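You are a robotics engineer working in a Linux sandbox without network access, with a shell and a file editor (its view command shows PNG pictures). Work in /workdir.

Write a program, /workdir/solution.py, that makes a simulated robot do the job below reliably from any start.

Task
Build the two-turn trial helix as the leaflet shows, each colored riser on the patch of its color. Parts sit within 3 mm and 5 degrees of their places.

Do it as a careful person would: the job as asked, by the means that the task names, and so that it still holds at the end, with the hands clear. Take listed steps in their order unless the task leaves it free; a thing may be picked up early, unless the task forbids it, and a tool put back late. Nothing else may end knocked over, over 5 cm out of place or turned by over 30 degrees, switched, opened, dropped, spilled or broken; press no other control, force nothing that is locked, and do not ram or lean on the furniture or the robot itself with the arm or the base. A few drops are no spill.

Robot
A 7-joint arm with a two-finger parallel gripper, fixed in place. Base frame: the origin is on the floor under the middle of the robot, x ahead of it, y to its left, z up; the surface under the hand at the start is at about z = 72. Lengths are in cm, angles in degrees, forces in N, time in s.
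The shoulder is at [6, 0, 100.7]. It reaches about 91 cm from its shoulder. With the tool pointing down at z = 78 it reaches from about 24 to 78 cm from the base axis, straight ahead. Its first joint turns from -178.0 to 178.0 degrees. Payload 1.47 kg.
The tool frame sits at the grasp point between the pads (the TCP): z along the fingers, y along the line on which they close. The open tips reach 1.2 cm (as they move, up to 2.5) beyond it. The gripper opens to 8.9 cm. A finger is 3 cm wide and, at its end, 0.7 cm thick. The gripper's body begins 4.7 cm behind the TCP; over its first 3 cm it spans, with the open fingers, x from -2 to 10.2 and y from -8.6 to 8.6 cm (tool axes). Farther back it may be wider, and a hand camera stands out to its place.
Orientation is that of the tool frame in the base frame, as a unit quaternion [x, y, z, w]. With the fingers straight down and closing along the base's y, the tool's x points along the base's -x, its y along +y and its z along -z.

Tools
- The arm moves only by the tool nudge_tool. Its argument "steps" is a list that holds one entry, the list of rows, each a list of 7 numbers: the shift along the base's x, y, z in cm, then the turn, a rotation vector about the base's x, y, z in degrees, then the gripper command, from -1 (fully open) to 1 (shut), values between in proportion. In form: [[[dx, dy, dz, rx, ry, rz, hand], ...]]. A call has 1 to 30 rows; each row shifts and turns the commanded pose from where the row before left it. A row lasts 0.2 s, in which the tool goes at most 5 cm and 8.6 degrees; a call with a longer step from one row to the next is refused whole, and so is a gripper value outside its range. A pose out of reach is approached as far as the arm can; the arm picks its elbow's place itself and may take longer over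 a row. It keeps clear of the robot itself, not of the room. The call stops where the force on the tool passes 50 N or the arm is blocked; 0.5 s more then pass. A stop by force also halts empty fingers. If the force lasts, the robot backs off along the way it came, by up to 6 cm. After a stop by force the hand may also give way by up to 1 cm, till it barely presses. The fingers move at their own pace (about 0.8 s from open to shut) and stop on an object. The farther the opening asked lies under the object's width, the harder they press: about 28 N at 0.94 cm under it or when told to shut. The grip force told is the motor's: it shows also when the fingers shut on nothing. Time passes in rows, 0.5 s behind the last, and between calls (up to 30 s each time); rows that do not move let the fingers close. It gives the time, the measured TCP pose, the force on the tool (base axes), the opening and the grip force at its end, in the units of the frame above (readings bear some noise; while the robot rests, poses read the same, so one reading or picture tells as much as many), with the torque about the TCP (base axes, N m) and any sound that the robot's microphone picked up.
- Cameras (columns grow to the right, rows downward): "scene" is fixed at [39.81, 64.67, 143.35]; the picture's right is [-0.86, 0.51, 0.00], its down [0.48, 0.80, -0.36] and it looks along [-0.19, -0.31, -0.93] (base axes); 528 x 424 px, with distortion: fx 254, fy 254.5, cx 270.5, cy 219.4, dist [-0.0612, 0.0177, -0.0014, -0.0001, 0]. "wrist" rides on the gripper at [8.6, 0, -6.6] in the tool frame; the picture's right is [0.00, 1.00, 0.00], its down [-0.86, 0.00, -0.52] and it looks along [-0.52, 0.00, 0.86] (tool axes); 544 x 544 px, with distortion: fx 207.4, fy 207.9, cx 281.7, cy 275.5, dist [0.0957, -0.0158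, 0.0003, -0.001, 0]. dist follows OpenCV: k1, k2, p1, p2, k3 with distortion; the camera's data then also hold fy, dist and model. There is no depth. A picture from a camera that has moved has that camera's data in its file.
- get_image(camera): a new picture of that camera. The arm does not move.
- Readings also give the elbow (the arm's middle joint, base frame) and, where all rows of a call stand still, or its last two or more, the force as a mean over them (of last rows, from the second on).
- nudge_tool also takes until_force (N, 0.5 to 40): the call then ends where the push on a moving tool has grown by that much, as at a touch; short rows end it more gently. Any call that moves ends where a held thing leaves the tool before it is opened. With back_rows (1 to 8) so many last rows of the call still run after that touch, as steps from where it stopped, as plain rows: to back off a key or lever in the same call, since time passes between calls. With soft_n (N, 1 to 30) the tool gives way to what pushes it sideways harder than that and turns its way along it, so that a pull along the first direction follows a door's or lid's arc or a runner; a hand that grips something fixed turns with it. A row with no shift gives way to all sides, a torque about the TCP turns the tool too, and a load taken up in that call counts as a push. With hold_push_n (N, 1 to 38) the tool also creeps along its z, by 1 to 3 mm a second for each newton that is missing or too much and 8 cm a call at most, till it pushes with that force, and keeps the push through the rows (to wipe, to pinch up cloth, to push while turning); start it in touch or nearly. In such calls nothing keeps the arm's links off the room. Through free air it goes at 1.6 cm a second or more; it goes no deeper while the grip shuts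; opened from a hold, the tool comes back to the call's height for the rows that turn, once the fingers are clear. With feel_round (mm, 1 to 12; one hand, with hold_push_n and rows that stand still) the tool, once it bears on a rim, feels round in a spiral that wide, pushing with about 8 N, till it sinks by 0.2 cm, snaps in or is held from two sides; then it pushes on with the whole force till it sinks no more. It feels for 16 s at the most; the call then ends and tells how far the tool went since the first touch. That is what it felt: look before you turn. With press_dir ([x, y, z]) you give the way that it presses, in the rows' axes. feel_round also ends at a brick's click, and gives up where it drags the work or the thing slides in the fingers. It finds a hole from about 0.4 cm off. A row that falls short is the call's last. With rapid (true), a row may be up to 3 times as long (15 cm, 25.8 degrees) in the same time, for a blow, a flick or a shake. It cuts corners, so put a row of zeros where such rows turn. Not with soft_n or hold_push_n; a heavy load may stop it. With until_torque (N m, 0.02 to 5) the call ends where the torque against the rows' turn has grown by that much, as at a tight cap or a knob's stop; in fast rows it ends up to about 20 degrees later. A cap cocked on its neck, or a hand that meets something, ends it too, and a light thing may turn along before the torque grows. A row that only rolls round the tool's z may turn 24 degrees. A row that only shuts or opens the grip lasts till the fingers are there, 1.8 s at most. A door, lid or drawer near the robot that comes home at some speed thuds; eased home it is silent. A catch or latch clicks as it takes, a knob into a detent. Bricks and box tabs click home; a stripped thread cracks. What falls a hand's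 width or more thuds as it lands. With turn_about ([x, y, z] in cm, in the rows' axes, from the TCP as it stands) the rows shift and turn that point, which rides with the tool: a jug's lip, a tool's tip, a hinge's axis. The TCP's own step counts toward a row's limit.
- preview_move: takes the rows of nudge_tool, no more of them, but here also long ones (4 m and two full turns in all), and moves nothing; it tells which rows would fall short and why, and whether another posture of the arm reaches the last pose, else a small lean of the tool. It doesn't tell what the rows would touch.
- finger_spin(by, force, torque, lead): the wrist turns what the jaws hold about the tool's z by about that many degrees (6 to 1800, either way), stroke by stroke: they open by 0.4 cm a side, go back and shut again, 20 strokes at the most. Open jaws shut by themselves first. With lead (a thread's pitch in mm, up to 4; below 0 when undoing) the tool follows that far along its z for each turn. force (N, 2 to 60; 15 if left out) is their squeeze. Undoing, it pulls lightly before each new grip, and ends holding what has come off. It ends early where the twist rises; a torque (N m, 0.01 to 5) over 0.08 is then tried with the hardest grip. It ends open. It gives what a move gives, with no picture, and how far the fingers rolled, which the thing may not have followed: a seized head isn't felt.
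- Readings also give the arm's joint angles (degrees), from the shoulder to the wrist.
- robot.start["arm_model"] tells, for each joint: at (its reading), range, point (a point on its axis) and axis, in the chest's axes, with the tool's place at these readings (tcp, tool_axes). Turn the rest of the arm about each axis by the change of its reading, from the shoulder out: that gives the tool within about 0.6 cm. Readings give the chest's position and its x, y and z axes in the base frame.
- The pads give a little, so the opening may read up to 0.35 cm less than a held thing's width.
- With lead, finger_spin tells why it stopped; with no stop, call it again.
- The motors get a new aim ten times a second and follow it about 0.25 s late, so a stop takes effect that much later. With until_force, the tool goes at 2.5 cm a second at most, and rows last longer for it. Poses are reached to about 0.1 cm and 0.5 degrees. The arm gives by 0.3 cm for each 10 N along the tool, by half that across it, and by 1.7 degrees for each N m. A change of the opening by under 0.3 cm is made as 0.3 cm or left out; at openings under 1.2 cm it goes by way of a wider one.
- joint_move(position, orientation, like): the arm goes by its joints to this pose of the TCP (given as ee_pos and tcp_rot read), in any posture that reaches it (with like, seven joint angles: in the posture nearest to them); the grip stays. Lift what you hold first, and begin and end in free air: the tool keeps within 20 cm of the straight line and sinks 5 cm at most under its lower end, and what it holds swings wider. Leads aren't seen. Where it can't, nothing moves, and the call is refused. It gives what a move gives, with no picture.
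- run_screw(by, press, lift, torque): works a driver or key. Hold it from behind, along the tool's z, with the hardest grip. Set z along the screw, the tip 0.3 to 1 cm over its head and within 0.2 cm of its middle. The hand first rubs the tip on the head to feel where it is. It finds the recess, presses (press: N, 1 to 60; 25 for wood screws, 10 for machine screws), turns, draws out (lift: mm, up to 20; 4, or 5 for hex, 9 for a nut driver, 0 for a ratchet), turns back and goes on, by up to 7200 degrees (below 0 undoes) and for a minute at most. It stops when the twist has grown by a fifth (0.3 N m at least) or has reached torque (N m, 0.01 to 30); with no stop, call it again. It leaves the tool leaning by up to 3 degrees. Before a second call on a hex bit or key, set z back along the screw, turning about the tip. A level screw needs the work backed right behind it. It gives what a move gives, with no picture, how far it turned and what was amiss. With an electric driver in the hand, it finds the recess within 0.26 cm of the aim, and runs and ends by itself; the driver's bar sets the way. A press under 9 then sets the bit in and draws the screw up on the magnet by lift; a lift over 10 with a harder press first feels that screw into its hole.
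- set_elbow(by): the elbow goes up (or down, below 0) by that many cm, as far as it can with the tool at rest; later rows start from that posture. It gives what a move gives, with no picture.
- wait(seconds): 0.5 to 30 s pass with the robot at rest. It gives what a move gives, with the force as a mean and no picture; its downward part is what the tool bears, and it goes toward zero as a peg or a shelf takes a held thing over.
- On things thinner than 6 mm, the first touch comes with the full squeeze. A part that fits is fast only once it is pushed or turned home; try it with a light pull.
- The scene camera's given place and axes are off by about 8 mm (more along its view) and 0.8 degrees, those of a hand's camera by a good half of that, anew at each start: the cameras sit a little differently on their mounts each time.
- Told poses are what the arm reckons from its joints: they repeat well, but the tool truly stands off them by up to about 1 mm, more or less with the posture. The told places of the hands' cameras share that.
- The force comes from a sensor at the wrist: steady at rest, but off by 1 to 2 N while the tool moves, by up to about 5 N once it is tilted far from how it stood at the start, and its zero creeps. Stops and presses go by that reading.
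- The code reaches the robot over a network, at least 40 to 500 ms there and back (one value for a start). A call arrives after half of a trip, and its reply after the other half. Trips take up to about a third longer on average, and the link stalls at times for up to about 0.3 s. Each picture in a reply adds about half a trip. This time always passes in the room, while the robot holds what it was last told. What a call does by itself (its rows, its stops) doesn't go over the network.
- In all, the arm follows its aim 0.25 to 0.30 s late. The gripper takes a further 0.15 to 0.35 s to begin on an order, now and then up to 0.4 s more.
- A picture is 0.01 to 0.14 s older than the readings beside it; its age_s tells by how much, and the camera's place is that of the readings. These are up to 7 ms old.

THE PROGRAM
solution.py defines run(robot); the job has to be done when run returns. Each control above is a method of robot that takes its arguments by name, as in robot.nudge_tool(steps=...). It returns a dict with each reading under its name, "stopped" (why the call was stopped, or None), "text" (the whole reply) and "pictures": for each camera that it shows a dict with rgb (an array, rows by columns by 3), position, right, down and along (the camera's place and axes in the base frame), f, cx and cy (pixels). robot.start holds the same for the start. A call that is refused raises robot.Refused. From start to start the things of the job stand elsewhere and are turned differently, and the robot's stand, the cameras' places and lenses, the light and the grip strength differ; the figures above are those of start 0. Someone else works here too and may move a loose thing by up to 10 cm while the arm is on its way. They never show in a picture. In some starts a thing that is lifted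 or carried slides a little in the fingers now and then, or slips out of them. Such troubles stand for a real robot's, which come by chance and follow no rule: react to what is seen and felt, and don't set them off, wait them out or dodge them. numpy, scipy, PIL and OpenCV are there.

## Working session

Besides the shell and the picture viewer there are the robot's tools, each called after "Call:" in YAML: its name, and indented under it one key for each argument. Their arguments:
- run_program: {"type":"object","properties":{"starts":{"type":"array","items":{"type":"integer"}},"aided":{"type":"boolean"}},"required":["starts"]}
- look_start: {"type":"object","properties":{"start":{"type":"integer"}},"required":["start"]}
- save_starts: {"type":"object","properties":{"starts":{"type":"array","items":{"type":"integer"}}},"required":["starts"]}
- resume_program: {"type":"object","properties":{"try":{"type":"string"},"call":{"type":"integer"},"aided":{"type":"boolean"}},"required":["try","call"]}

Start 0 reads:
time: 0.0
ee_pos: [6.1, 42.78, 101.32]
tcp_rot: [-0.001, 1.0, 0.0, 0.0]
ft_force: [0.0, 0.0, 0.0]
wrist_torque: [0.0, 0.0, 0.0]
grip_width: 8.87
finger_force: 0.1
joint angles: [89.5, -9.5, 0.3, 119.6, 0.1, 70.0, -90.3]
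elbow: [6.0, 0.3, 130.5]
chest position: [0.01, 0.01, 100.7]
chest axes: [[1.0, 0.0004, 0.0], [-0.0004, 1.0, 0.0], [0.0, 0.0, 1.0]]
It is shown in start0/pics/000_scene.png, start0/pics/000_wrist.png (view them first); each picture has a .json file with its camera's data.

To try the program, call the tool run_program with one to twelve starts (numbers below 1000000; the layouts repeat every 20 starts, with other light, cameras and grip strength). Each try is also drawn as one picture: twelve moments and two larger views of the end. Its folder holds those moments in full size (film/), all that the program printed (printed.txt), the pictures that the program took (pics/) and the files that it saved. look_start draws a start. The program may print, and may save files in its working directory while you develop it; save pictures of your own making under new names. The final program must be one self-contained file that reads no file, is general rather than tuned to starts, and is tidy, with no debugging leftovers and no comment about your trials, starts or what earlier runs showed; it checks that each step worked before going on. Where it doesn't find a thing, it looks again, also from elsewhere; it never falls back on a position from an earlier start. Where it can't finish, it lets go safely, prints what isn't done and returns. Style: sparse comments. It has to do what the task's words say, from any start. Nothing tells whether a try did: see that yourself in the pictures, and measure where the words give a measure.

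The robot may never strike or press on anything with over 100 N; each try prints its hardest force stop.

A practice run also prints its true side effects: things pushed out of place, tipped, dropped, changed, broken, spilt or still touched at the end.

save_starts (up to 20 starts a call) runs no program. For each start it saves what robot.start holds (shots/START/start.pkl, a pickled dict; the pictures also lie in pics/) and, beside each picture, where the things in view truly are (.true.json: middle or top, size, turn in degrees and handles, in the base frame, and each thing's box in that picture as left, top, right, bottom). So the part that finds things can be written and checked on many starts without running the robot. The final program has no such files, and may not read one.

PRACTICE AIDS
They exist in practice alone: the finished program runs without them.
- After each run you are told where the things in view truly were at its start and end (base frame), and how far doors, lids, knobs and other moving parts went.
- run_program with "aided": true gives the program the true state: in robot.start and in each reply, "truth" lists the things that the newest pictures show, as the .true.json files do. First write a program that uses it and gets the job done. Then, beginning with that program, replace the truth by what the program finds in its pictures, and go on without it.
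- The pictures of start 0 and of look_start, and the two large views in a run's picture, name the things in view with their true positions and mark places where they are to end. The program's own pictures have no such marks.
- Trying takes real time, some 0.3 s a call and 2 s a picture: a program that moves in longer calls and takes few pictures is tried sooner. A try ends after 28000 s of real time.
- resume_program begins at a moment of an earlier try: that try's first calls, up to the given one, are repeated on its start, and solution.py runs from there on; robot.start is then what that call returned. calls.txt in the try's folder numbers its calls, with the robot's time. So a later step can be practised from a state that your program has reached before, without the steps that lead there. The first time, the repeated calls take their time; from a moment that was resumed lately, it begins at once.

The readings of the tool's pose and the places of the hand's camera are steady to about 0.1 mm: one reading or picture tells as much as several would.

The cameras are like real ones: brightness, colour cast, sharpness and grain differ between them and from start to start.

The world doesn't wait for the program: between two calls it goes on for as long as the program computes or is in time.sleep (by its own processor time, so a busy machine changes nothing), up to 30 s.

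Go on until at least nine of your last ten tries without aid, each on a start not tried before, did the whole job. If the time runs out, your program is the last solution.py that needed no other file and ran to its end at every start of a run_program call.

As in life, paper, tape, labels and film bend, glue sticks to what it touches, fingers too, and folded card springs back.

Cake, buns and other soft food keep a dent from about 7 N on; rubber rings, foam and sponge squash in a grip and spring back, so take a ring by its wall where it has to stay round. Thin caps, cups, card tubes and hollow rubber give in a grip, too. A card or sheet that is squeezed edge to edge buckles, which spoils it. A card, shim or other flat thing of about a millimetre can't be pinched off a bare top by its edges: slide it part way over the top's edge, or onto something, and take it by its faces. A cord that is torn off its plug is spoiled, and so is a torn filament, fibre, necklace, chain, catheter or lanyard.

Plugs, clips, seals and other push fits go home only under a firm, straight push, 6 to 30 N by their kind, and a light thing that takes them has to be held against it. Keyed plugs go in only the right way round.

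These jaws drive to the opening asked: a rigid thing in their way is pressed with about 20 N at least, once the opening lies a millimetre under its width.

```bash
cd /workdir; ls -laR . | head -50; cat start0/pics/*.json; nproc; free -g; python3 -c "import cv2, scipy, numpy, sys; print(cv2.__version__, scipy.__version__, numpy.__version__, sys.version)"
```

```text
.:
total 16
drwxr-xr-x  4 agent agent 4096 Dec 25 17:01 .
drwxr-xr-x 22 root  root  4096 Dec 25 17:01 ..
drwxr-xr-x  2 agent agent 4096 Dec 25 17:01 pics
drwxr-xr-x  3 agent agent 4096 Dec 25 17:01 start0

./pics:
total 8
drwxr-xr-x 2 agent agent 4096 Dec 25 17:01 .
drwxr-xr-x 4 agent agent 4096 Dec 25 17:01 ..

./start0:
total 12
drwxr-xr-x 3 agent agent 4096 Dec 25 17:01 .
drwxr-xr-x 4 agent agent 4096 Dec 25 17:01 ..
drwxr-xr-x 2 agent agent 4096 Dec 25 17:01 pics

./start0/pics:
total 768
drwxr-xr-x 2 agent agent   4096 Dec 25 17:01 .
drwxr-xr-x 3 agent agent   4096 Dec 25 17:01 ..
-rw-r--r-- 1 agent agent    274 Jan  1  1970 000_scene.json
-rw-r--r-- 1 agent agent 325345 Jan  1  1970 000_scene.png
-rw-r--r-- 1 agent agent    271 Jan  1  1970 000_wrist.json
-rw-r--r-- 1 agent agent 441812 Jan  1  1970 000_wrist.png
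{"position": [39.81, 64.67, 143.35], "right": [-0.8598, 0.5107, 0.0], "down": [0.4754, 0.8005, -0.365], "along": [-0.1864, -0.3138, -0.931], "f": 254.0, "cx": 270.5, "cy": 219.4, "fy": 254.5, "dist": [-0.0612, 0.0177, -0.0014, -0.0001, 0], "model": "radial", "age_s": 0.039}{"position": [-2.54, 42.82, 107.98], "right": [-0.0023, 1.0, 0.0015], "down": [0.8559, 0.0012, 0.5172], "along": [0.5172, 0.0025, -0.8558], "f": 207.4, "cx": 281.7, "cy": 275.5, "fy": 207.9, "dist": [0.0957, -0.0158, 0.0003, -0.001, 0], "model": "radial", "age_s": 0.034}2
               total        used        free      shared  buff/cache   available
Mem:               3           0           3           0           0           3
Swap:              0           0           0
4.12.0 1.16.1 2.3.5 3.13.15 (main, Aug  5 2026, 12:25:43) [GCC 15.3.0]
```

View /workdir/start0/pics/000_scene.png

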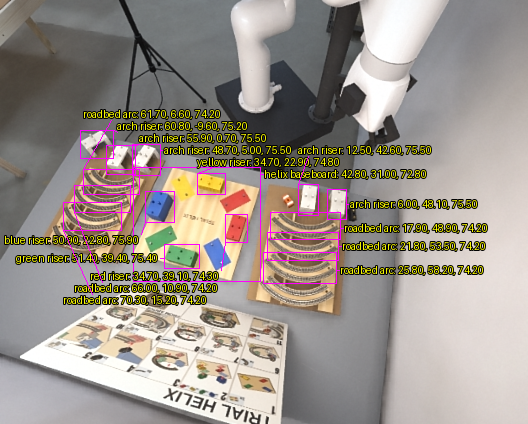

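View /workdir/start0/pics/000_wrist.png

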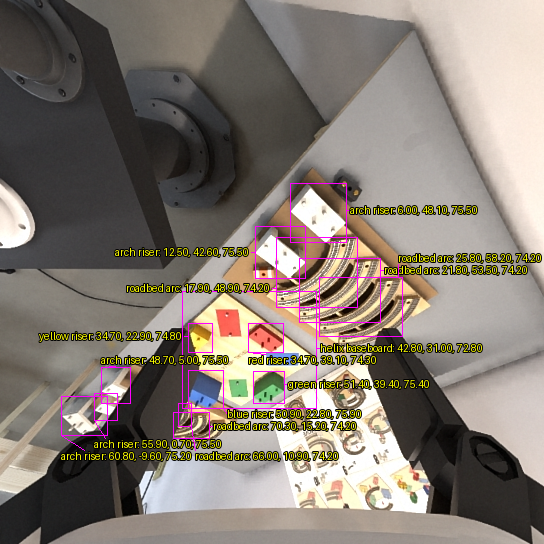

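Call:
save_starts:
  starts: [0,1,2,3,4,5,6,7,8,9,10,11,12,13,14,15,16,17,18,19]

```text
shots/0: start.pkl, pics/000_scene.true.json, pics/000_wrist.true.json
shots/1: start.pkl, pics/000_scene.true.json, pics/000_wrist.true.json
shots/2: start.pkl, pics/000_scene.true.json, pics/000_wrist.true.json
shots/3: start.pkl, pics/000_scene.true.json, pics/000_wrist.true.json
shots/4: start.pkl, pics/000_scene.true.json, pics/000_wrist.true.json
shots/5: start.pkl, pics/000_scene.true.json, pics/000_wrist.true.json
shots/6: start.pkl, pics/000_scene.true.json, pics/000_wrist.true.json
shots/7: start.pkl, pics/000_scene.true.json, pics/000_wrist.true.json
shots/8: start.pkl, pics/000_scene.true.json, pics/000_wrist.true.json
shots/9: start.pkl, pics/000_scene.true.json, pics/000_wrist.true.json
shots/10: start.pkl, pics/000_scene.true.json, pics/000_wrist.true.json
shots/11: start.pkl, pics/000_scene.true.json, pics/000_wrist.true.json
shots/12: start.pkl, pics/000_scene.true.json, pics/000_wrist.true.json
shots/13: start.pkl, pics/000_scene.true.json, pics/000_wrist.true.json
shots/14: start.pkl, pics/000_scene.true.json, pics/000_wrist.true.json
shots/15: start.pkl, pics/000_scene.true.json, pics/000_wrist.true.json
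shots/16: start.pkl, pics/000_scene.true.json, pics/000_wrist.true.json
shots/17: start.pkl, pics/000_scene.true.json, pics/000_wrist.true.json
shots/18: start.pkl, pics/000_scene.true.json, pics/000_wrist.true.json
shots/19: start.pkl, pics/000_scene.true.json, pics/000_wrist.true.json
```

```bash
cd /workdir; ls -R shots/0; cat shots/0/pics/000_scene.true.json; echo; cat shots/0/pics/000_wrist.true.json; python3 -c "
import pickle
s=pickle.load(open('shots/0/start.pkl','rb'))
for k,v in s.items():
    if k!='pictures': print(k,':',v)
for c,p in s['pictures'].items():
    print(c,{k:(v if k!='rgb' else v.shape) for k,v in p.items()})
"
```

```text
shots/0:
pics
start.pkl

shots/0/pics:
000_scene.json
000_scene.png
000_scene.true.json
000_wrist.json
000_wrist.png
000_wrist.true.json
{"time_s": 0.0, "things": [{"name": "helix baseboard", "centre": [42.8, 31.0, 72.8], "size": [29.0, 29.0, 1.7], "yaw": -45.0, "tilt": 0, "foot_top_z": [72.0, 73.7], "box": [133, 167, 260, 281]}, {"name": "red riser", "centre": [34.7, 39.1, 74.3], "size": [7.3, 4.0, 2.8], "yaw": 45.0, "tilt": 0, "foot_top_z": [72.9, 75.7], "box": [225, 214, 247, 242]}, {"name": "yellow riser", "centre": [34.7, 22.9, 74.8], "size": [7.3, 4.0, 3.9], "yaw": -45.0, "tilt": 0, "foot_top_z": [72.9, 76.8], "box": [197, 173, 225, 194]}, {"name": "green riser", "centre": [51.4, 39.4, 75.4], "size": [7.3, 4.0, 5.0], "yaw": -45.0, "tilt": 0, "foot_top_z": [72.9, 77.9], "box": [164, 244, 199, 268]}, {"name": "blue riser", "centre": [50.9, 22.8, 75.9], "size": [7.3, 4.0, 6.1], "yaw": 45.0, "tilt": 0, "foot_top_z": [72.9, 79.0], "box": [145, 191, 174, 222]}, {"name": "arch riser", "centre": [6.0, 48.1, 75.5], "size": [7.3, 4.0, 5.8], "yaw": 50.0, "tilt": 0, "foot_top_z": [72.6, 78.4], "box": [327, 189, 346, 219]}, {"name":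 "arch riser", "centre": [12.5, 42.6, 75.5], "size": [7.3, 4.0, 5.8], "yaw": 50.0, "tilt": 0, "foot_top_z": [72.6, 78.4], "box": [298, 184, 318, 215]}, {"name": "arch riser", "centre": [48.7, 5.0, 75.5], "size": [7.3, 4.0, 5.8], "yaw": 39.0, "tilt": 0, "foot_top_z": [72.6, 78.4], "box": [132, 144, 160, 175]}, {"name": "arch riser", "centre": [55.9, 0.7, 75.5], "size": [7.3, 4.0, 5.8], "yaw": 45.0, "tilt": 0, "foot_top_z": [72.6, 78.4], "box": [106, 145, 135, 174]}, {"name": "arch riser", "centre": [60.8, -9.6, 75.2], "size": [7.3, 4.0, 5.8], "yaw": -166.0, "tilt": 6, "foot_top_z": [72.0, 78.5], "box": [80, 130, 113, 158]}, {"name": "roadbed arc", "centre": [17.9, 48.9, 74.2], "size": [19.7, 6.8, 2.1], "yaw": -40.0, "tilt": 0, "foot_top_z": [73.2, 75.3], "box": [270, 212, 340, 239]}, {"name": "roadbed arc", "centre": [61.7, 6.6, 74.2], "size": [19.7, 6.8, 2.1], "yaw": -45.0, "tilt": 0, "foot_top_z": [73.2, 75.3], "box": [83, 169, 139, 194]}, {"name": "roadbed arc", "centre": [21.8, 53.5, 74.2], "size": [19.7, 6.8, 2.1], "yaw": -40.0, "tilt": 0, "foot_top_z": [73.2, 75.3], "box": [267, 232, 338, 260]}, {"name": "roadbed arc", "centre": [66.0, 10.9, 74.2], "size": [19.7, 6.8, 2.1], "yaw": -45.0, "tilt": 0, "foot_top_z": [73.2, 75.3], "box": [74, 185, 130, 212]}, {"name": "roadbed arc", "centre": [25.8, 58.2, 74.2], "size": [19.7, 6.8, 2.1], "yaw": -40.0, "tilt": 0, "foot_top_z": [73.2, 75.3], "box": [263, 252, 336, 283]}, {"name": "roadbed arc", "centre": [70.3, 15.2, 74.2], "size": [19.7, 6.8, 2.1], "yaw": -45.0, "tilt": 0, "foot_top_z": [73.2, 75.3], "box": [63, 202, 121, 230]}]}
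{"time_s": 0.0, "things": [{"name": "helix baseboard", "centre": [42.8, 31.0, 72.8], "size": [29.0, 29.0, 1.7], "yaw": -45.0, "tilt": 0, "foot_top_z": [72.0, 73.7], "box": [182, 291, 316, 408]}, {"name": "red riser", "centre": [34.7, 39.1, 74.3], "size": [7.3, 4.0, 2.8], "yaw": 45.0, "tilt": 0, "foot_top_z": [72.9, 75.7], "box": [248, 323, 283, 352]}, {"name": "yellow riser", "centre": [34.7, 22.9, 74.8], "size": [7.3, 4.0, 3.9], "yaw": -45.0, "tilt": 0, "foot_top_z": [72.9, 76.8], "box": [188, 323, 212, 352]}, {"name": "green riser", "centre": [51.4, 39.4, 75.4], "size": [7.3, 4.0, 5.0], "yaw": -45.0, "tilt": 0, "foot_top_z": [72.9, 77.9], "box": [253, 371, 284, 403]}, {"name": "blue riser", "centre": [50.9, 22.8, 75.9], "size": [7.3, 4.0, 6.1], "yaw": 45.0, "tilt": 0, "foot_top_z": [72.9, 79.0], "box": [188, 370, 223, 408]}, {"name": "arch riser", "centre": [6.0, 48.1, 75.5], "size": [7.3, 4.0, 5.8], "yaw": 50.0, "tilt": 0, "foot_top_z": [72.6, 78.4], "box": [290, 183, 346, 242]}, {"name": "arch riser", "centre": [12.5, 42.6, 75.5], "size": [7.3, 4.0, 5.8], "yaw": 50.0, "tilt": 0, "foot_top_z": [72.6, 78.4], "box": [255, 226, 305, 278]}, {"name": "arch riser", "centre": [48.7, 5.0, 75.5], "size": [7.3, 4.0, 5.8], "yaw": 39.0, "tilt": 0, "foot_top_z": [72.6, 78.4], "box": [101, 367, 130, 403]}, {"name": "arch riser", "centre": [55.9, 0.7, 75.5], "size": [7.3, 4.0, 5.8], "yaw": 45.0, "tilt": 0, "foot_top_z": [72.6, 78.4], "box": [94, 393, 117, 420]}, {"name": "arch riser", "centre": [60.8, -9.6, 75.2], "size": [7.3, 4.0, 5.8], "yaw": -166.0, "tilt": 6, "foot_top_z": [72.0, 78.5], "box": [61, 396, 107, 435]}, {"name": "roadbed arc", "centre": [17.9, 48.9, 74.2], "size": [19.7, 6.8, 2.1], "yaw": -40.0, "tilt": 0, "foot_top_z": [73.2, 75.3], "box": [276, 237, 357, 307]}, {"name":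 "roadbed arc", "centre": [61.7, 6.6, 74.2], "size": [19.7, 6.8, 2.1], "yaw": -45.0, "tilt": 0, "foot_top_z": [73.2, 75.3]}, {"name": "roadbed arc", "centre": [21.8, 53.5, 74.2], "size": [19.7, 6.8, 2.1], "yaw": -40.0, "tilt": 0, "foot_top_z": [73.2, 75.3], "box": [299, 258, 380, 322]}, {"name": "roadbed arc", "centre": [66.0, 10.9, 74.2], "size": [19.7, 6.8, 2.1], "yaw": -45.0, "tilt": 0, "foot_top_z": [73.2, 75.3], "box": [178, 403, 191, 426]}, {"name": "roadbed arc", "centre": [25.8, 58.2, 74.2], "size": [19.7, 6.8, 2.1], "yaw": -40.0, "tilt": 0, "foot_top_z": [73.2, 75.3], "box": [319, 277, 402, 336]}, {"name": "roadbed arc", "centre": [70.3, 15.2, 74.2], "size": [19.7, 6.8, 2.1], "yaw": -45.0, "tilt": 0, "foot_top_z": [73.2, 75.3], "box": [173, 412, 209, 438]}]}stopped : None
text : time: 0.0
ee_pos: [6.1, 42.78, 101.32]
tcp_rot: [-0.001, 1.0, 0.0, 0.0]
ft_force: [0.0, 0.0, 0.0]
wrist_torque: [0.0, 0.0, 0.0]
grip_width: 8.87
finger_force: 0.1
joint angles: [89.5, -9.5, 0.3, 119.6, 0.1, 70.0, -90.3]
elbow: [6.0, 0.3, 130.5]
chest position: [0.01, 0.01, 100.7]
chest axes: [[1.0, 0.0004, 0.0], [-0.0004, 1.0, 0.0], [0.0, 0.0, 1.0]]
time : 0.0
ee_pos : [6.1, 42.78, 101.32]
tcp_rot : [-0.001, 1.0, 0.0, 0.0]
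ft_force : [0.0, 0.0, 0.0]
wrist_torque : [0.0, 0.0, 0.0]
grip_width : 8.87
finger_force : 0.1
joint angles : [89.5, -9.5, 0.3, 119.6, 0.1, 70.0, -90.3]
elbow : [6.0, 0.3, 130.5]
chest position : [0.01, 0.01, 100.7]
chest axes : [[1.0, 0.0004, 0.0], [-0.0004, 1.0, 0.0], [0.0, 0.0, 1.0]]
arm_model : {'at': [89.51, -9.5, 0.31, 119.56, 0.05, 69.96, -90.3], 'range': [[-175.0, 175.0], [-116.0, 118.0], [-175.0, 175.0], [-3.0, 181.0], [-175.0, 175.0], [-95.0, 178.0], [-175.0, 175.0]], 'point': [[6.0, 0.0, 0.0], [6.0, 0.0, 0.0], [5.96, -4.84, 28.9], [5.97, 0.34, 29.76], [6.09, 35.17, 25.3], [6.09, 35.17, 25.3], [6.12, 42.77, 15.6]], 'axis': [[0.0, 0.0, 1.0], [-1.0, 0.0085, 0.0], [-0.0014, -0.1651, 0.9863], [-1.0, 0.0032, -0.0009], [0.0033, 0.9394, -0.3429], [-1.0, 0.0035, 0.0], [0.0, -0.0002, -1.0]], 'slides': [False, False, False, False, False, False, False], 'tcp': [6.12, 42.77, 0.62], 'tool_axes': [[-1.0, -0.0017, 0.0], [-0.0017, 1.0, -0.0002], [0.0, -0.0002, -1.0]]}
scene {'position': array([ 39.81,  64.67, 143.35]), 'right': array([-0.8598,  0.5107,  0.    ]), 'down': array([ 0.4754,  0.8005, -0.365 ]), 'along': array([-0.1864, -0.3138, -0.931 ]), 'f': 254.0, 'cx': 270.5, 'cy': 219.4, 'fy': 254.5, 'dist': array([-0.0612,  0.0177, -0.0014, -0.0001,  0.    ]), 'model': 'radial', 'age_s': 0.039, 'rgb': (424, 528, 3)}
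wrist {'position': array([ -2.54,  42.82, 107.98]), 'right': array([-0.0023,  1.    ,  0.0015]), 'down': array([0.8559, 0.0012, 0.5172]), 'along': array([ 0.5172,  0.0025, -0.8558]), 'f': 207.4, 'cx': 281.7, 'cy': 275.5, 'fy': 207.9, 'dist': array([ 0.0957, -0.0158,  0.0003, -0.001 ,  0.    ]), 'model': 'radial', 'age_s': 0.034, 'rgb': (544, 544, 3)}
```

```bash
cd /workdir; mkdir -p v; python3 -c "
from PIL import Image
a=Image.open('shots/0/pics/000_scene.png'); a.resize((528*3,424*3),Image.LANCZOS).save('v/a.png')
a=Image.open('shots/0/pics/000_wrist.png'); a.resize((544*2,544*2),Image.LANCZOS).save('v/b.png')
"
```

```text
(no output)
```

View /workdir/v/a.png

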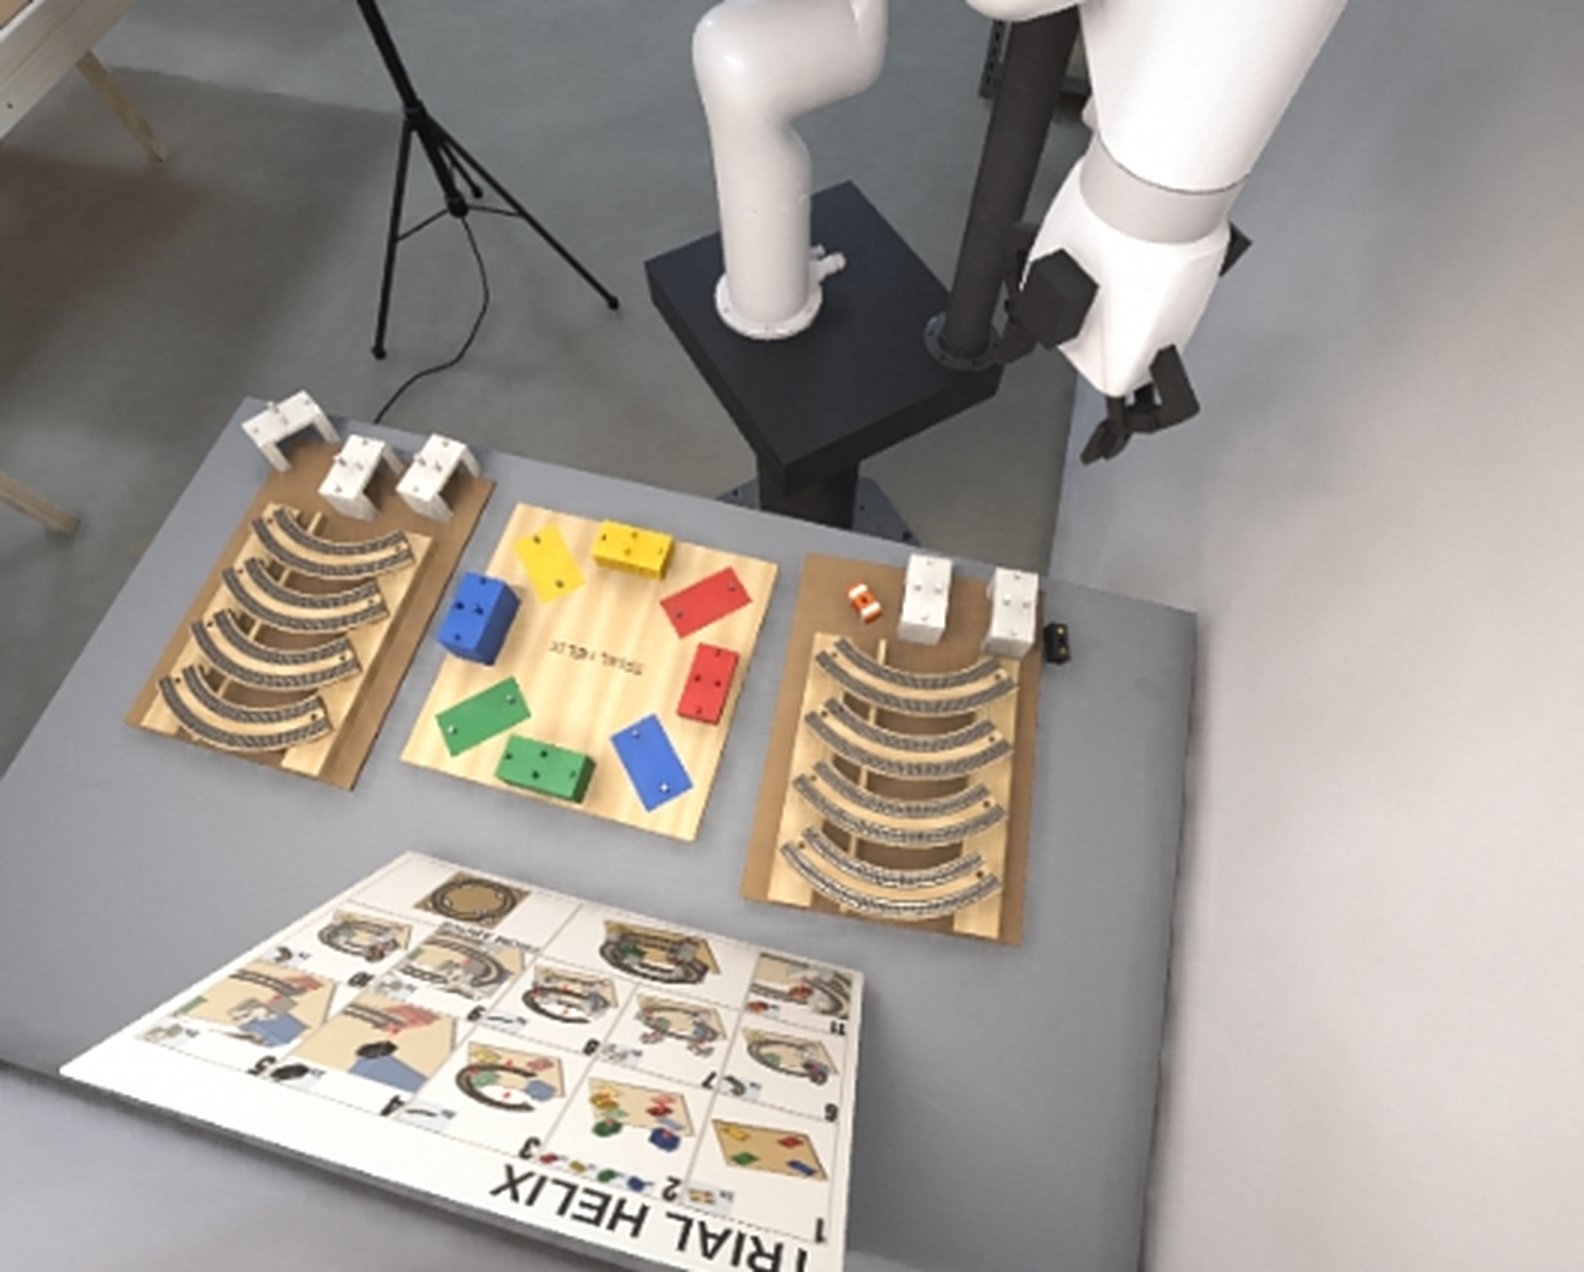

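```bash
cd /workdir; python3 -c "
from PIL import Image
for k in range(4):
    M=Image.new('RGB',(528*3,424*2))
    for i in range(6):
        n=k*6+i
        if n<20:
            a=Image.open(f'shots/{n}/pics/000_scene.png'); print(n,a.size); M.paste(a,((i%3)*528,(i//3)*424))
    M.save(f'v/m{k}.png')
"
python3 - <<'E'
import json,pickle
for n in range(20):
    s=pickle.load(open(f'/workdir/shots/{n}/start.pkl','rb'))
    print('---',n,s['ee_pos'],s['tcp_rot'],s['chest position'],s['pictures']['scene']['position'],s['pictures']['scene']['f'],s['pictures']['wrist']['f'])
    t=json.load(open(f'/workdir/shots/{n}/pics/000_scene.true.json'))
    for th in t['things']:
        if n<4 or th['name'] not in('roadbed arc',): print('  ',th['name'],th['centre'],th['yaw'],th['tilt'], th['size'] if 'riser' not in th['name'] else '')
E
```

```text
0 (528, 424)
1 (528, 424)
2 (528, 424)
3 (528, 424)
4 (528, 424)
5 (528, 424)
6 (528, 424)
7 (528, 424)
8 (528, 424)
9 (528, 424)
10 (528, 424)
11 (528, 424)
12 (528, 424)
13 (528, 424)
14 (528, 424)
15 (528, 424)
16 (528, 424)
17 (528, 424)
18 (528, 424)
19 (528, 424)
--- 0 [6.1, 42.78, 101.32] [-0.001, 1.0, 0.0, 0.0] [0.01, 0.01, 100.7] [ 39.81  64.67 143.35] 254.0 207.4
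   helix baseboard [42.8, 31.0, 72.8] -45.0 0 [29.0, 29.0, 1.7]
   red riser [34.7, 39.1, 74.3] 45.0 0 
   yellow riser [34.7, 22.9, 74.8] -45.0 0 
   green riser [51.4, 39.4, 75.4] -45.0 0 
   blue riser [50.9, 22.8, 75.9] 45.0 0 
   arch riser [6.0, 48.1, 75.5] 50.0 0 
   arch riser [12.5, 42.6, 75.5] 50.0 0 
   arch riser [48.7, 5.0, 75.5] 39.0 0 
   arch riser [55.9, 0.7, 75.5] 45.0 0 
   arch riser [60.8, -9.6, 75.2] -166.0 6 
   roadbed arc [17.9, 48.9, 74.2] -40.0 0 [19.7, 6.8, 2.1]
   roadbed arc [61.7, 6.6, 74.2] -45.0 0 [19.7, 6.8, 2.1]
   roadbed arc [21.8, 53.5, 74.2] -40.0 0 [19.7, 6.8, 2.1]
   roadbed arc [66.0, 10.9, 74.2] -45.0 0 [19.7, 6.8, 2.1]
   roadbed arc [25.8, 58.2, 74.2] -40.0 0 [19.7, 6.8, 2.1]
   roadbed arc [70.3, 15.2, 74.2] -45.0 0 [19.7, 6.8, 2.1]
--- 1 [45.77, 7.0, 96.53] [0.0, 1.0, 0.0, 0.0] [0.0, -0.01, 100.71] [ 40.01  49.72 143.32] 233.2 207.4
   helix baseboard [38.6, 33.8, 72.8] -42.0 0 [29.0, 29.0, 1.7]
   red riser [30.0, 41.5, 74.3] 48.0 0 
   yellow riser [30.9, 25.2, 74.8] -42.0 0 
   green riser [46.6, 42.7, 75.4] -42.0 0 
   blue riser [47.2, 26.1, 75.9] 48.0 0 
   arch riser [3.7, 48.7, 75.2] -133.0 6 
   arch riser [9.9, 46.7, 75.5] 45.0 0 
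   arch riser [45.5, 10.4, 75.5] 42.0 0 
   arch riser [51.2, 4.1, 75.5] 42.0 0 
   arch riser [56.9, -2.2, 75.5] 42.0 0 
   roadbed arc [15.7, 52.5, 74.2] -45.0 0 [19.7, 6.8, 2.1]
   roadbed arc [57.3, 9.6, 74.2] -48.0 0 [19.7, 6.8, 2.1]
   roadbed arc [20.1, 56.9, 74.2] -45.0 0 [19.7, 6.8, 2.1]
   roadbed arc [61.9, 13.7, 74.2] -48.0 0 [19.7, 6.8, 2.1]
   roadbed arc [24.4, 61.2, 74.2] -45.0 0 [19.7, 6.8, 2.1]
   roadbed arc [66.4, 17.8, 74.2] -48.0 0 [19.7, 6.8, 2.1]
--- 2 [45.28, 9.58, 100.73] [0.0, 1.0, -0.001, 0.0] [-0.01, -0.01, 100.69] [ 39.96  49.71 143.34] 233.9 207.4
   helix baseboard [43.9, 30.3, 72.8] -44.0 0 [29.0, 29.0, 1.7]
   red riser [35.6, 38.3, 74.3] 46.0 0 
   yellow riser [36.0, 22.0, 74.8] -44.0 0 
   green riser [52.2, 39.0, 75.4] -44.0 0 
   blue riser [52.2, 22.4, 75.9] 46.0 0 
   arch riser [2.9, 55.0, 75.2] 22.0 10 
   arch riser [9.7, 42.5, 75.2] -121.0 6 
   arch riser [49.8, 6.7, 75.5] 45.0 0 
   arch riser [57.9, -2.2, 75.5] -148.0 0 
   arch riser [63.9, -8.5, 75.2] -8.0 6 
   roadbed arc [19.3, 49.0, 74.2] -45.0 0 [19.7, 6.8, 2.1]
   roadbed arc [61.7, 6.6, 74.2] -45.0 0 [19.7, 6.8, 2.1]
   roadbed arc [23.6, 53.3, 74.2] -45.0 0 [19.7, 6.8, 2.1]
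   roadbed arc [66.0, 10.9, 74.2] -45.0 0 [19.7, 6.8, 2.1]
   roadbed arc [27.9, 57.6, 74.2] -45.0 0 [19.7, 6.8, 2.1]
   roadbed arc [70.3, 15.2, 74.2] -45.0 0 [19.7, 6.8, 2.1]
--- 3 [32.02, 32.1, 102.91] [0.0, 1.0, 0.001, -0.001] [-0.0, -0.01, 100.71] [ 22.17  64.7  143.35] 237.5 207.4
   helix baseboard [43.1, 37.5, 72.8] -45.0 0 [29.0, 29.0, 1.7]
   red riser [35.0, 45.6, 74.3] 45.0 0 
   yellow riser [35.0, 29.4, 74.8] -45.0 0 
   green riser [51.6, 46.0, 75.4] -45.0 0 
   blue riser [51.3, 29.4, 75.9] 45.0 0 
   arch riser [2.2, 56.9, 75.2] -53.0 6 
   arch riser [14.5, 46.1, 75.5] -165.0 0 
   arch riser [50.6, 12.1, 75.5] 47.0 0 
   arch riser [55.3, 2.4, 75.2] -125.0 6 
   arch riser [63.0, 0.5, 75.5] 47.0 0 
   roadbed arc [19.5, 56.6, 74.2] -48.0 0 [19.7, 6.8, 2.1]
   roadbed arc [62.5, 12.4, 74.2] -43.0 0 [19.7, 6.8, 2.1]
   roadbed arc [24.0, 60.7, 74.2] -48.0 0 [19.7, 6.8, 2.1]
   roadbed arc [66.6, 16.8, 74.2] -43.0 0 [19.7, 6.8, 2.1]
   roadbed arc [28.5, 64.8, 74.2] -48.0 0 [19.7, 6.8, 2.1]
   roadbed arc [70.8, 21.3, 74.2] -43.0 0 [19.7, 6.8, 2.1]
--- 4 [44.62, 26.9, 101.45] [0.0, 1.0, 0.0, 0.0] [-0.01, -0.01, 100.69] [ 40.31 -49.23 143.7 ] 226.3 207.4
   helix baseboard [49.2, 23.1, 72.8] -44.0 0 [29.0, 29.0, 1.7]
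   red riser [40.8, 31.0, 74.3] 46.0 0 
   yellow riser [41.2, 14.8, 74.8] -44.0 0 
   green riser [57.4, 31.8, 75.4] -44.0 0 
   blue riser [57.5, 15.2, 75.9] 46.0 0 
   arch riser [13.6, 41.2, 75.5] 45.0 0 
   arch riser [19.6, 35.1, 75.5] 45.0 0 
   arch riser [56.9, -0.3, 75.5] 45.0 0 
   arch riser [61.6, -6.6, 75.5] -67.0 0 
   arch riser [67.0, -14.9, 75.2] -142.0 6 
--- 5 [29.2, 33.2, 97.77] [-0.001, 1.0, -0.001, 0.0] [0.01, 0.01, 100.69] [ 40.01  64.66 143.36] 283.9 207.4
   helix baseboard [38.9, 33.5, 72.8] -43.0 0 [29.0, 29.0, 1.7]
   red riser [30.4, 41.3, 74.3] 47.0 0 
   yellow riser [31.1, 25.1, 74.8] -43.0 0 
   green riser [47.0, 42.4, 75.4] -43.0 0 
   blue riser [47.3, 25.8, 75.9] 47.0 0 
   arch riser [9.9, 68.3, 74.9] -137.0 0 
   arch riser [5.6, 52.9, 75.5] -45.0 0 
   arch riser [44.6, 8.9, 75.5] -59.0 0 
   arch riser [52.0, 1.0, 75.5] 7.0 0 
   arch riser [57.9, -5.8, 75.2] 54.0 6 
--- 6 [46.01, -4.96, 103.02] [-0.001, 1.0, 0.0, 0.0] [0.01, 0.02, 100.7] [ 22.29  49.54 127.43] 191.9 207.4
   helix baseboard [50.3, 23.3, 72.8] -44.0 0 [29.0, 29.0, 1.7]
   red riser [42.1, 31.4, 74.3] 46.0 0 
   yellow riser [42.3, 15.1, 74.8] -44.0 0 
   green riser [58.7, 31.9, 75.4] -44.0 0 
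   blue riser [58.5, 15.3, 75.9] 46.0 0 
   arch riser [12.9, 42.2, 75.5] 48.0 0 
   arch riser [20.5, 36.1, 75.5] 45.0 0 
   arch riser [56.6, -2.3, 75.5] 142.0 0 
   arch riser [62.3, -7.2, 75.5] 44.0 0 
   arch riser [68.2, -13.3, 75.5] 44.0 0 
--- 7 [31.7, 41.9, 98.49] [0.0, 1.0, 0.0, -0.001] [-0.01, 0.0, 100.71] [ 22.22 -49.08 127.9 ] 253.8 207.4
   helix baseboard [47.8, 33.9, 72.8] -47.0 0 [29.0, 29.0, 1.7]
   red riser [39.9, 42.2, 74.3] 43.0 0 
   yellow riser [39.4, 26.0, 74.8] -47.0 0 
   green riser [56.5, 42.1, 75.4] -47.0 0 
   blue riser [55.6, 25.5, 75.9] 43.0 0 
   arch riser [9.9, 64.2, 75.2] -17.0 5 
   arch riser [5.2, 54.1, 75.2] -23.0 6 
   arch riser [53.4, 10.3, 75.5] 45.0 0 
   arch riser [57.1, 2.7, 75.5] -61.0 0 
   arch riser [66.0, -2.3, 75.5] 108.0 0 
--- 8 [29.58, 41.63, 97.23] [0.0, 1.0, 0.0, 0.0] [-0.01, 0.01, 100.72] [ 40.25 -64.35 143.59] 262.9 207.4
   helix baseboard [51.1, 29.6, 72.8] -134.0 0 [29.0, 29.0, 1.7]
   red riser [59.0, 37.9, 74.3] -44.0 0 
   yellow riser [42.7, 37.5, 74.8] -134.0 0 
   green riser [59.7, 21.3, 75.4] -134.0 0 
   blue riser [43.1, 21.2, 75.9] -44.0 0 
   arch riser [10.5, 44.4, 75.5] 46.0 0 
   arch riser [16.6, 38.5, 75.5] 46.0 0 
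   arch riser [51.6, 1.1, 75.5] -48.0 0 
   arch riser [59.4, -2.8, 75.5] 45.0 0 
   arch riser [65.4, -8.8, 75.5] 45.0 0 
--- 9 [39.6, 29.22, 98.17] [-0.003, 1.0, -0.002, 0.001] [0.01, -0.0, 100.7] [ 39.81  49.76 127.43] 214.6 207.4
   helix baseboard [48.0, 33.5, 72.8] 47.0 0 [29.0, 29.0, 1.7]
   red riser [40.1, 25.1, 74.3] 137.0 0 
   yellow riser [56.3, 25.6, 74.8] 47.0 0 
   green riser [39.3, 41.7, 75.4] 47.0 0 
   blue riser [55.9, 41.8, 75.9] 137.0 0 
   arch riser [10.7, 56.7, 75.2] -13.0 6 
   arch riser [19.9, 46.4, 75.2] -117.0 6 
   arch riser [58.1, 12.3, 75.5] 42.0 0 
   arch riser [62.4, 6.9, 75.5] -120.0 0 
   arch riser [69.6, -0.2, 75.5] 42.0 0 
--- 10 [29.12, 27.72, 103.86] [0.0, 1.0, 0.0, 0.0] [-0.0, 0.0, 100.69] [ 21.97  64.59 143.36] 237.3 207.4
   helix baseboard [51.0, 29.9, 72.8] -45.0 0 [29.0, 29.0, 1.7]
   red riser [42.9, 38.0, 74.3] 45.0 0 
   yellow riser [42.8, 21.8, 74.8] -45.0 0 
   green riser [59.5, 38.3, 75.4] -45.0 0 
   blue riser [59.1, 21.7, 75.9] 45.0 0 
   arch riser [24.6, 33.0, 75.5] -47.0 0 
   arch riser [20.2, 42.1, 75.5] 43.0 0 
   arch riser [56.9, 6.7, 75.5] 45.0 0 
   arch riser [62.9, 0.7, 75.5] 45.0 0 
   arch riser [66.3, -8.1, 75.2] 72.0 6 
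--- 11 [22.86, 41.59, 96.06] [-0.001, 1.0, 0.0, 0.0] [-0.01, 0.01, 100.7] [ 21.94  64.48 127.42] 196.9 207.4
   helix baseboard [46.7, 34.0, 72.8] -45.0 0 [29.0, 29.0, 1.7]
   red riser [38.5, 42.1, 74.3] 45.0 0 
   yellow riser [38.5, 25.8, 74.8] -45.0 0 
   green riser [55.1, 42.4, 75.4] -45.0 0 
   blue riser [54.8, 25.8, 75.9] 45.0 0 
   arch riser [11.2, 62.8, 75.2] 21.0 6 
   arch riser [11.5, 46.4, 75.5] 92.0 0 
   arch riser [53.4, 10.3, 75.5] 45.0 0 
   arch riser [59.4, 4.3, 75.5] 45.0 0 
   arch riser [62.2, -3.7, 75.5] -24.0 0 
--- 12 [26.74, 24.39, 98.67] [0.0, 1.0, 0.0, 0.0] [-0.0, -0.01, 100.69] [ 40.22  49.73 143.36] 191.9 207.4
   helix baseboard [46.1, 26.2, 72.8] -42.0 0 [29.0, 29.0, 1.7]
   red riser [37.5, 33.9, 74.3] 48.0 0 
   yellow riser [38.3, 17.6, 74.8] -42.0 0 
   green riser [54.1, 35.0, 75.4] -42.0 0 
   blue riser [54.6, 18.4, 75.9] 48.0 0 
   arch riser [10.5, 43.2, 75.5] 47.0 0 
   arch riser [14.7, 59.3, 75.2] 97.0 5 
   arch riser [53.4, 3.2, 75.5] 45.0 0 
   arch riser [57.8, -4.9, 75.5] 5.0 0 
   arch riser [65.4, -8.8, 75.5] 45.0 0 
--- 13 [23.93, 36.26, 95.9] [0.0, 1.0, 0.0, 0.0] [-0.01, -0.01, 100.7] [ 22.09  64.63 127.35] 207.1 207.4
   helix baseboard [42.2, 31.5, 72.8] -47.0 0 [29.0, 29.0, 1.7]
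   red riser [34.4, 39.9, 74.3] 43.0 0 
   yellow riser [33.7, 23.7, 74.8] -47.0 0 
   green riser [51.0, 39.6, 75.4] -47.0 0 
   blue riser [50.0, 23.0, 75.9] 43.0 0 
   arch riser [4.0, 48.7, 75.5] -108.0 0 
   arch riser [10.4, 44.9, 75.5] 46.0 0 
   arch riser [53.1, 1.2, 75.5] -122.0 0 
   arch riser [58.2, -2.1, 75.5] 52.0 0 
   arch riser [61.4, -9.5, 75.5] -26.0 0 
--- 14 [6.73, 38.43, 103.72] [0.0, 1.0, 0.001, 0.0] [0.01, 0.0, 100.72] [ 39.67  49.79 143.46] 233.2 207.4
   helix baseboard [53.7, 32.3, 72.8] 44.0 0 [29.0, 29.0, 1.7]
   red riser [45.3, 24.4, 74.3] 134.0 0 
   yellow riser [61.6, 24.0, 74.8] 44.0 0 
   green riser [45.4, 41.0, 75.4] 44.0 0 
   blue riser [62.0, 40.3, 75.9] 134.0 0 
   arch riser [7.1, 47.0, 75.5] 61.0 0 
   arch riser [17.0, 39.6, 75.5] 45.0 0 
   arch riser [53.4, 3.2, 75.5] 45.0 0 
   arch riser [56.8, -4.4, 75.2] 44.0 6 
   arch riser [64.7, -11.2, 75.5] -81.0 0 
--- 15 [13.94, 40.17, 100.14] [0.0, 1.0, 0.0, 0.0] [0.01, -0.01, 100.71] [ 21.91  64.62 143.35] 214.2 207.4
   helix baseboard [35.4, 37.3, 72.8] -43.0 0 [29.0, 29.0, 1.7]
   red riser [26.9, 45.1, 74.3] 47.0 0 
   yellow riser [27.6, 28.8, 74.8] -43.0 0 
   green riser [43.5, 46.1, 75.4] -43.0 0 
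   blue riser [43.8, 29.5, 75.9] 47.0 0 
   arch riser [-4.1, 56.6, 75.4] -93.0 12 
   arch riser [6.3, 50.2, 75.5] 45.0 0 
   arch riser [43.5, 11.7, 75.5] -115.0 0 
   arch riser [48.8, 7.8, 75.5] 45.0 0 
   arch riser [54.8, 1.8, 75.5] 45.0 0 
--- 16 [24.56, 36.36, 95.8] [0.0, 1.0, 0.0, 0.0] [-0.0, -0.0, 100.7] [ 39.77  49.67 143.36] 224.0 207.4
   helix baseboard [50.2, 37.5, 72.8] -45.0 0 [29.0, 29.0, 1.7]
   red riser [42.1, 45.6, 74.3] 45.0 0 
   yellow riser [42.1, 29.4, 74.8] -45.0 0 
   green riser [58.7, 46.0, 75.4] -45.0 0 
   blue riser [58.3, 29.4, 75.9] 45.0 0 
   arch riser [12.5, 60.0, 75.2] -93.0 6 
   arch riser [19.0, 48.9, 75.5] -100.0 0 
   arch riser [56.8, 13.6, 75.5] 44.0 0 
   arch riser [62.8, 7.5, 75.5] 44.0 0 
   arch riser [67.3, -1.0, 75.5] -68.0 0 
--- 17 [47.49, 24.33, 99.69] [-0.001, 1.0, 0.0, -0.001] [-0.0, -0.0, 100.7] [ 22.37 -49.12 127.88] 219.5 207.4
   helix baseboard [46.6, 33.5, 72.8] -52.0 0 [29.0, 29.0, 1.7]
   red riser [39.5, 42.5, 74.3] 38.0 0 
   yellow riser [37.6, 26.4, 74.8] -52.0 0 
   green riser [56.0, 40.9, 75.4] -52.0 0 
   blue riser [53.7, 24.5, 75.9] 38.0 0 
   arch riser [8.6, 53.6, 75.5] 49.0 0 
   arch riser [15.1, 48.0, 75.5] 49.0 0 
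   arch riser [52.4, 6.6, 75.5] 108.0 0 
   arch riser [59.9, 2.6, 75.5] 43.0 0 
   arch riser [65.6, -3.6, 75.5] 43.0 0 
--- 18 [38.84, 9.85, 106.57] [0.001, 1.0, 0.0, 0.0] [-0.01, -0.02, 100.7] [ 22.37  49.7  143.41] 213.5 207.4
   helix baseboard [46.9, 26.3, 72.8] -43.0 0 [29.0, 29.0, 1.7]
   red riser [38.5, 34.1, 74.3] 47.0 0 
   yellow riser [39.0, 17.9, 74.8] -43.0 0 
   green riser [55.0, 35.1, 75.4] -43.0 0 
   blue riser [55.3, 18.5, 75.9] 47.0 0 
   arch riser [6.1, 45.2, 75.2] 20.0 6 
   arch riser [15.2, 41.1, 75.5] 45.0 0 
   arch riser [53.4, 3.2, 75.5] 45.0 0 
   arch riser [58.1, -5.6, 75.5] 165.0 0 
   arch riser [65.8, -13.6, 75.2] 158.0 6 
--- 19 [39.94, 32.33, 97.2] [0.001, 1.0, 0.0, 0.0] [-0.01, -0.01, 100.71] [ 40.14 -49.25 143.61] 294.9 207.4
   helix baseboard [36.7, 36.7, 72.8] -46.0 0 [29.0, 29.0, 1.7]
   red riser [28.8, 45.1, 74.3] 44.0 0 
   yellow riser [28.4, 28.8, 74.8] -46.0 0 
   green riser [45.4, 45.0, 75.4] -46.0 0 
   blue riser [44.7, 28.4, 75.9] 44.0 0 
   arch riser [-3.9, 55.0, 75.2] 34.0 6 
   arch riser [6.4, 50.2, 75.5] 45.0 0 
   arch riser [41.2, 10.4, 75.2] -116.0 6 
   arch riser [48.8, 7.8, 75.5] 45.0 0 
   arch riser [54.8, 1.8, 75.5] 45.0 0 
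```

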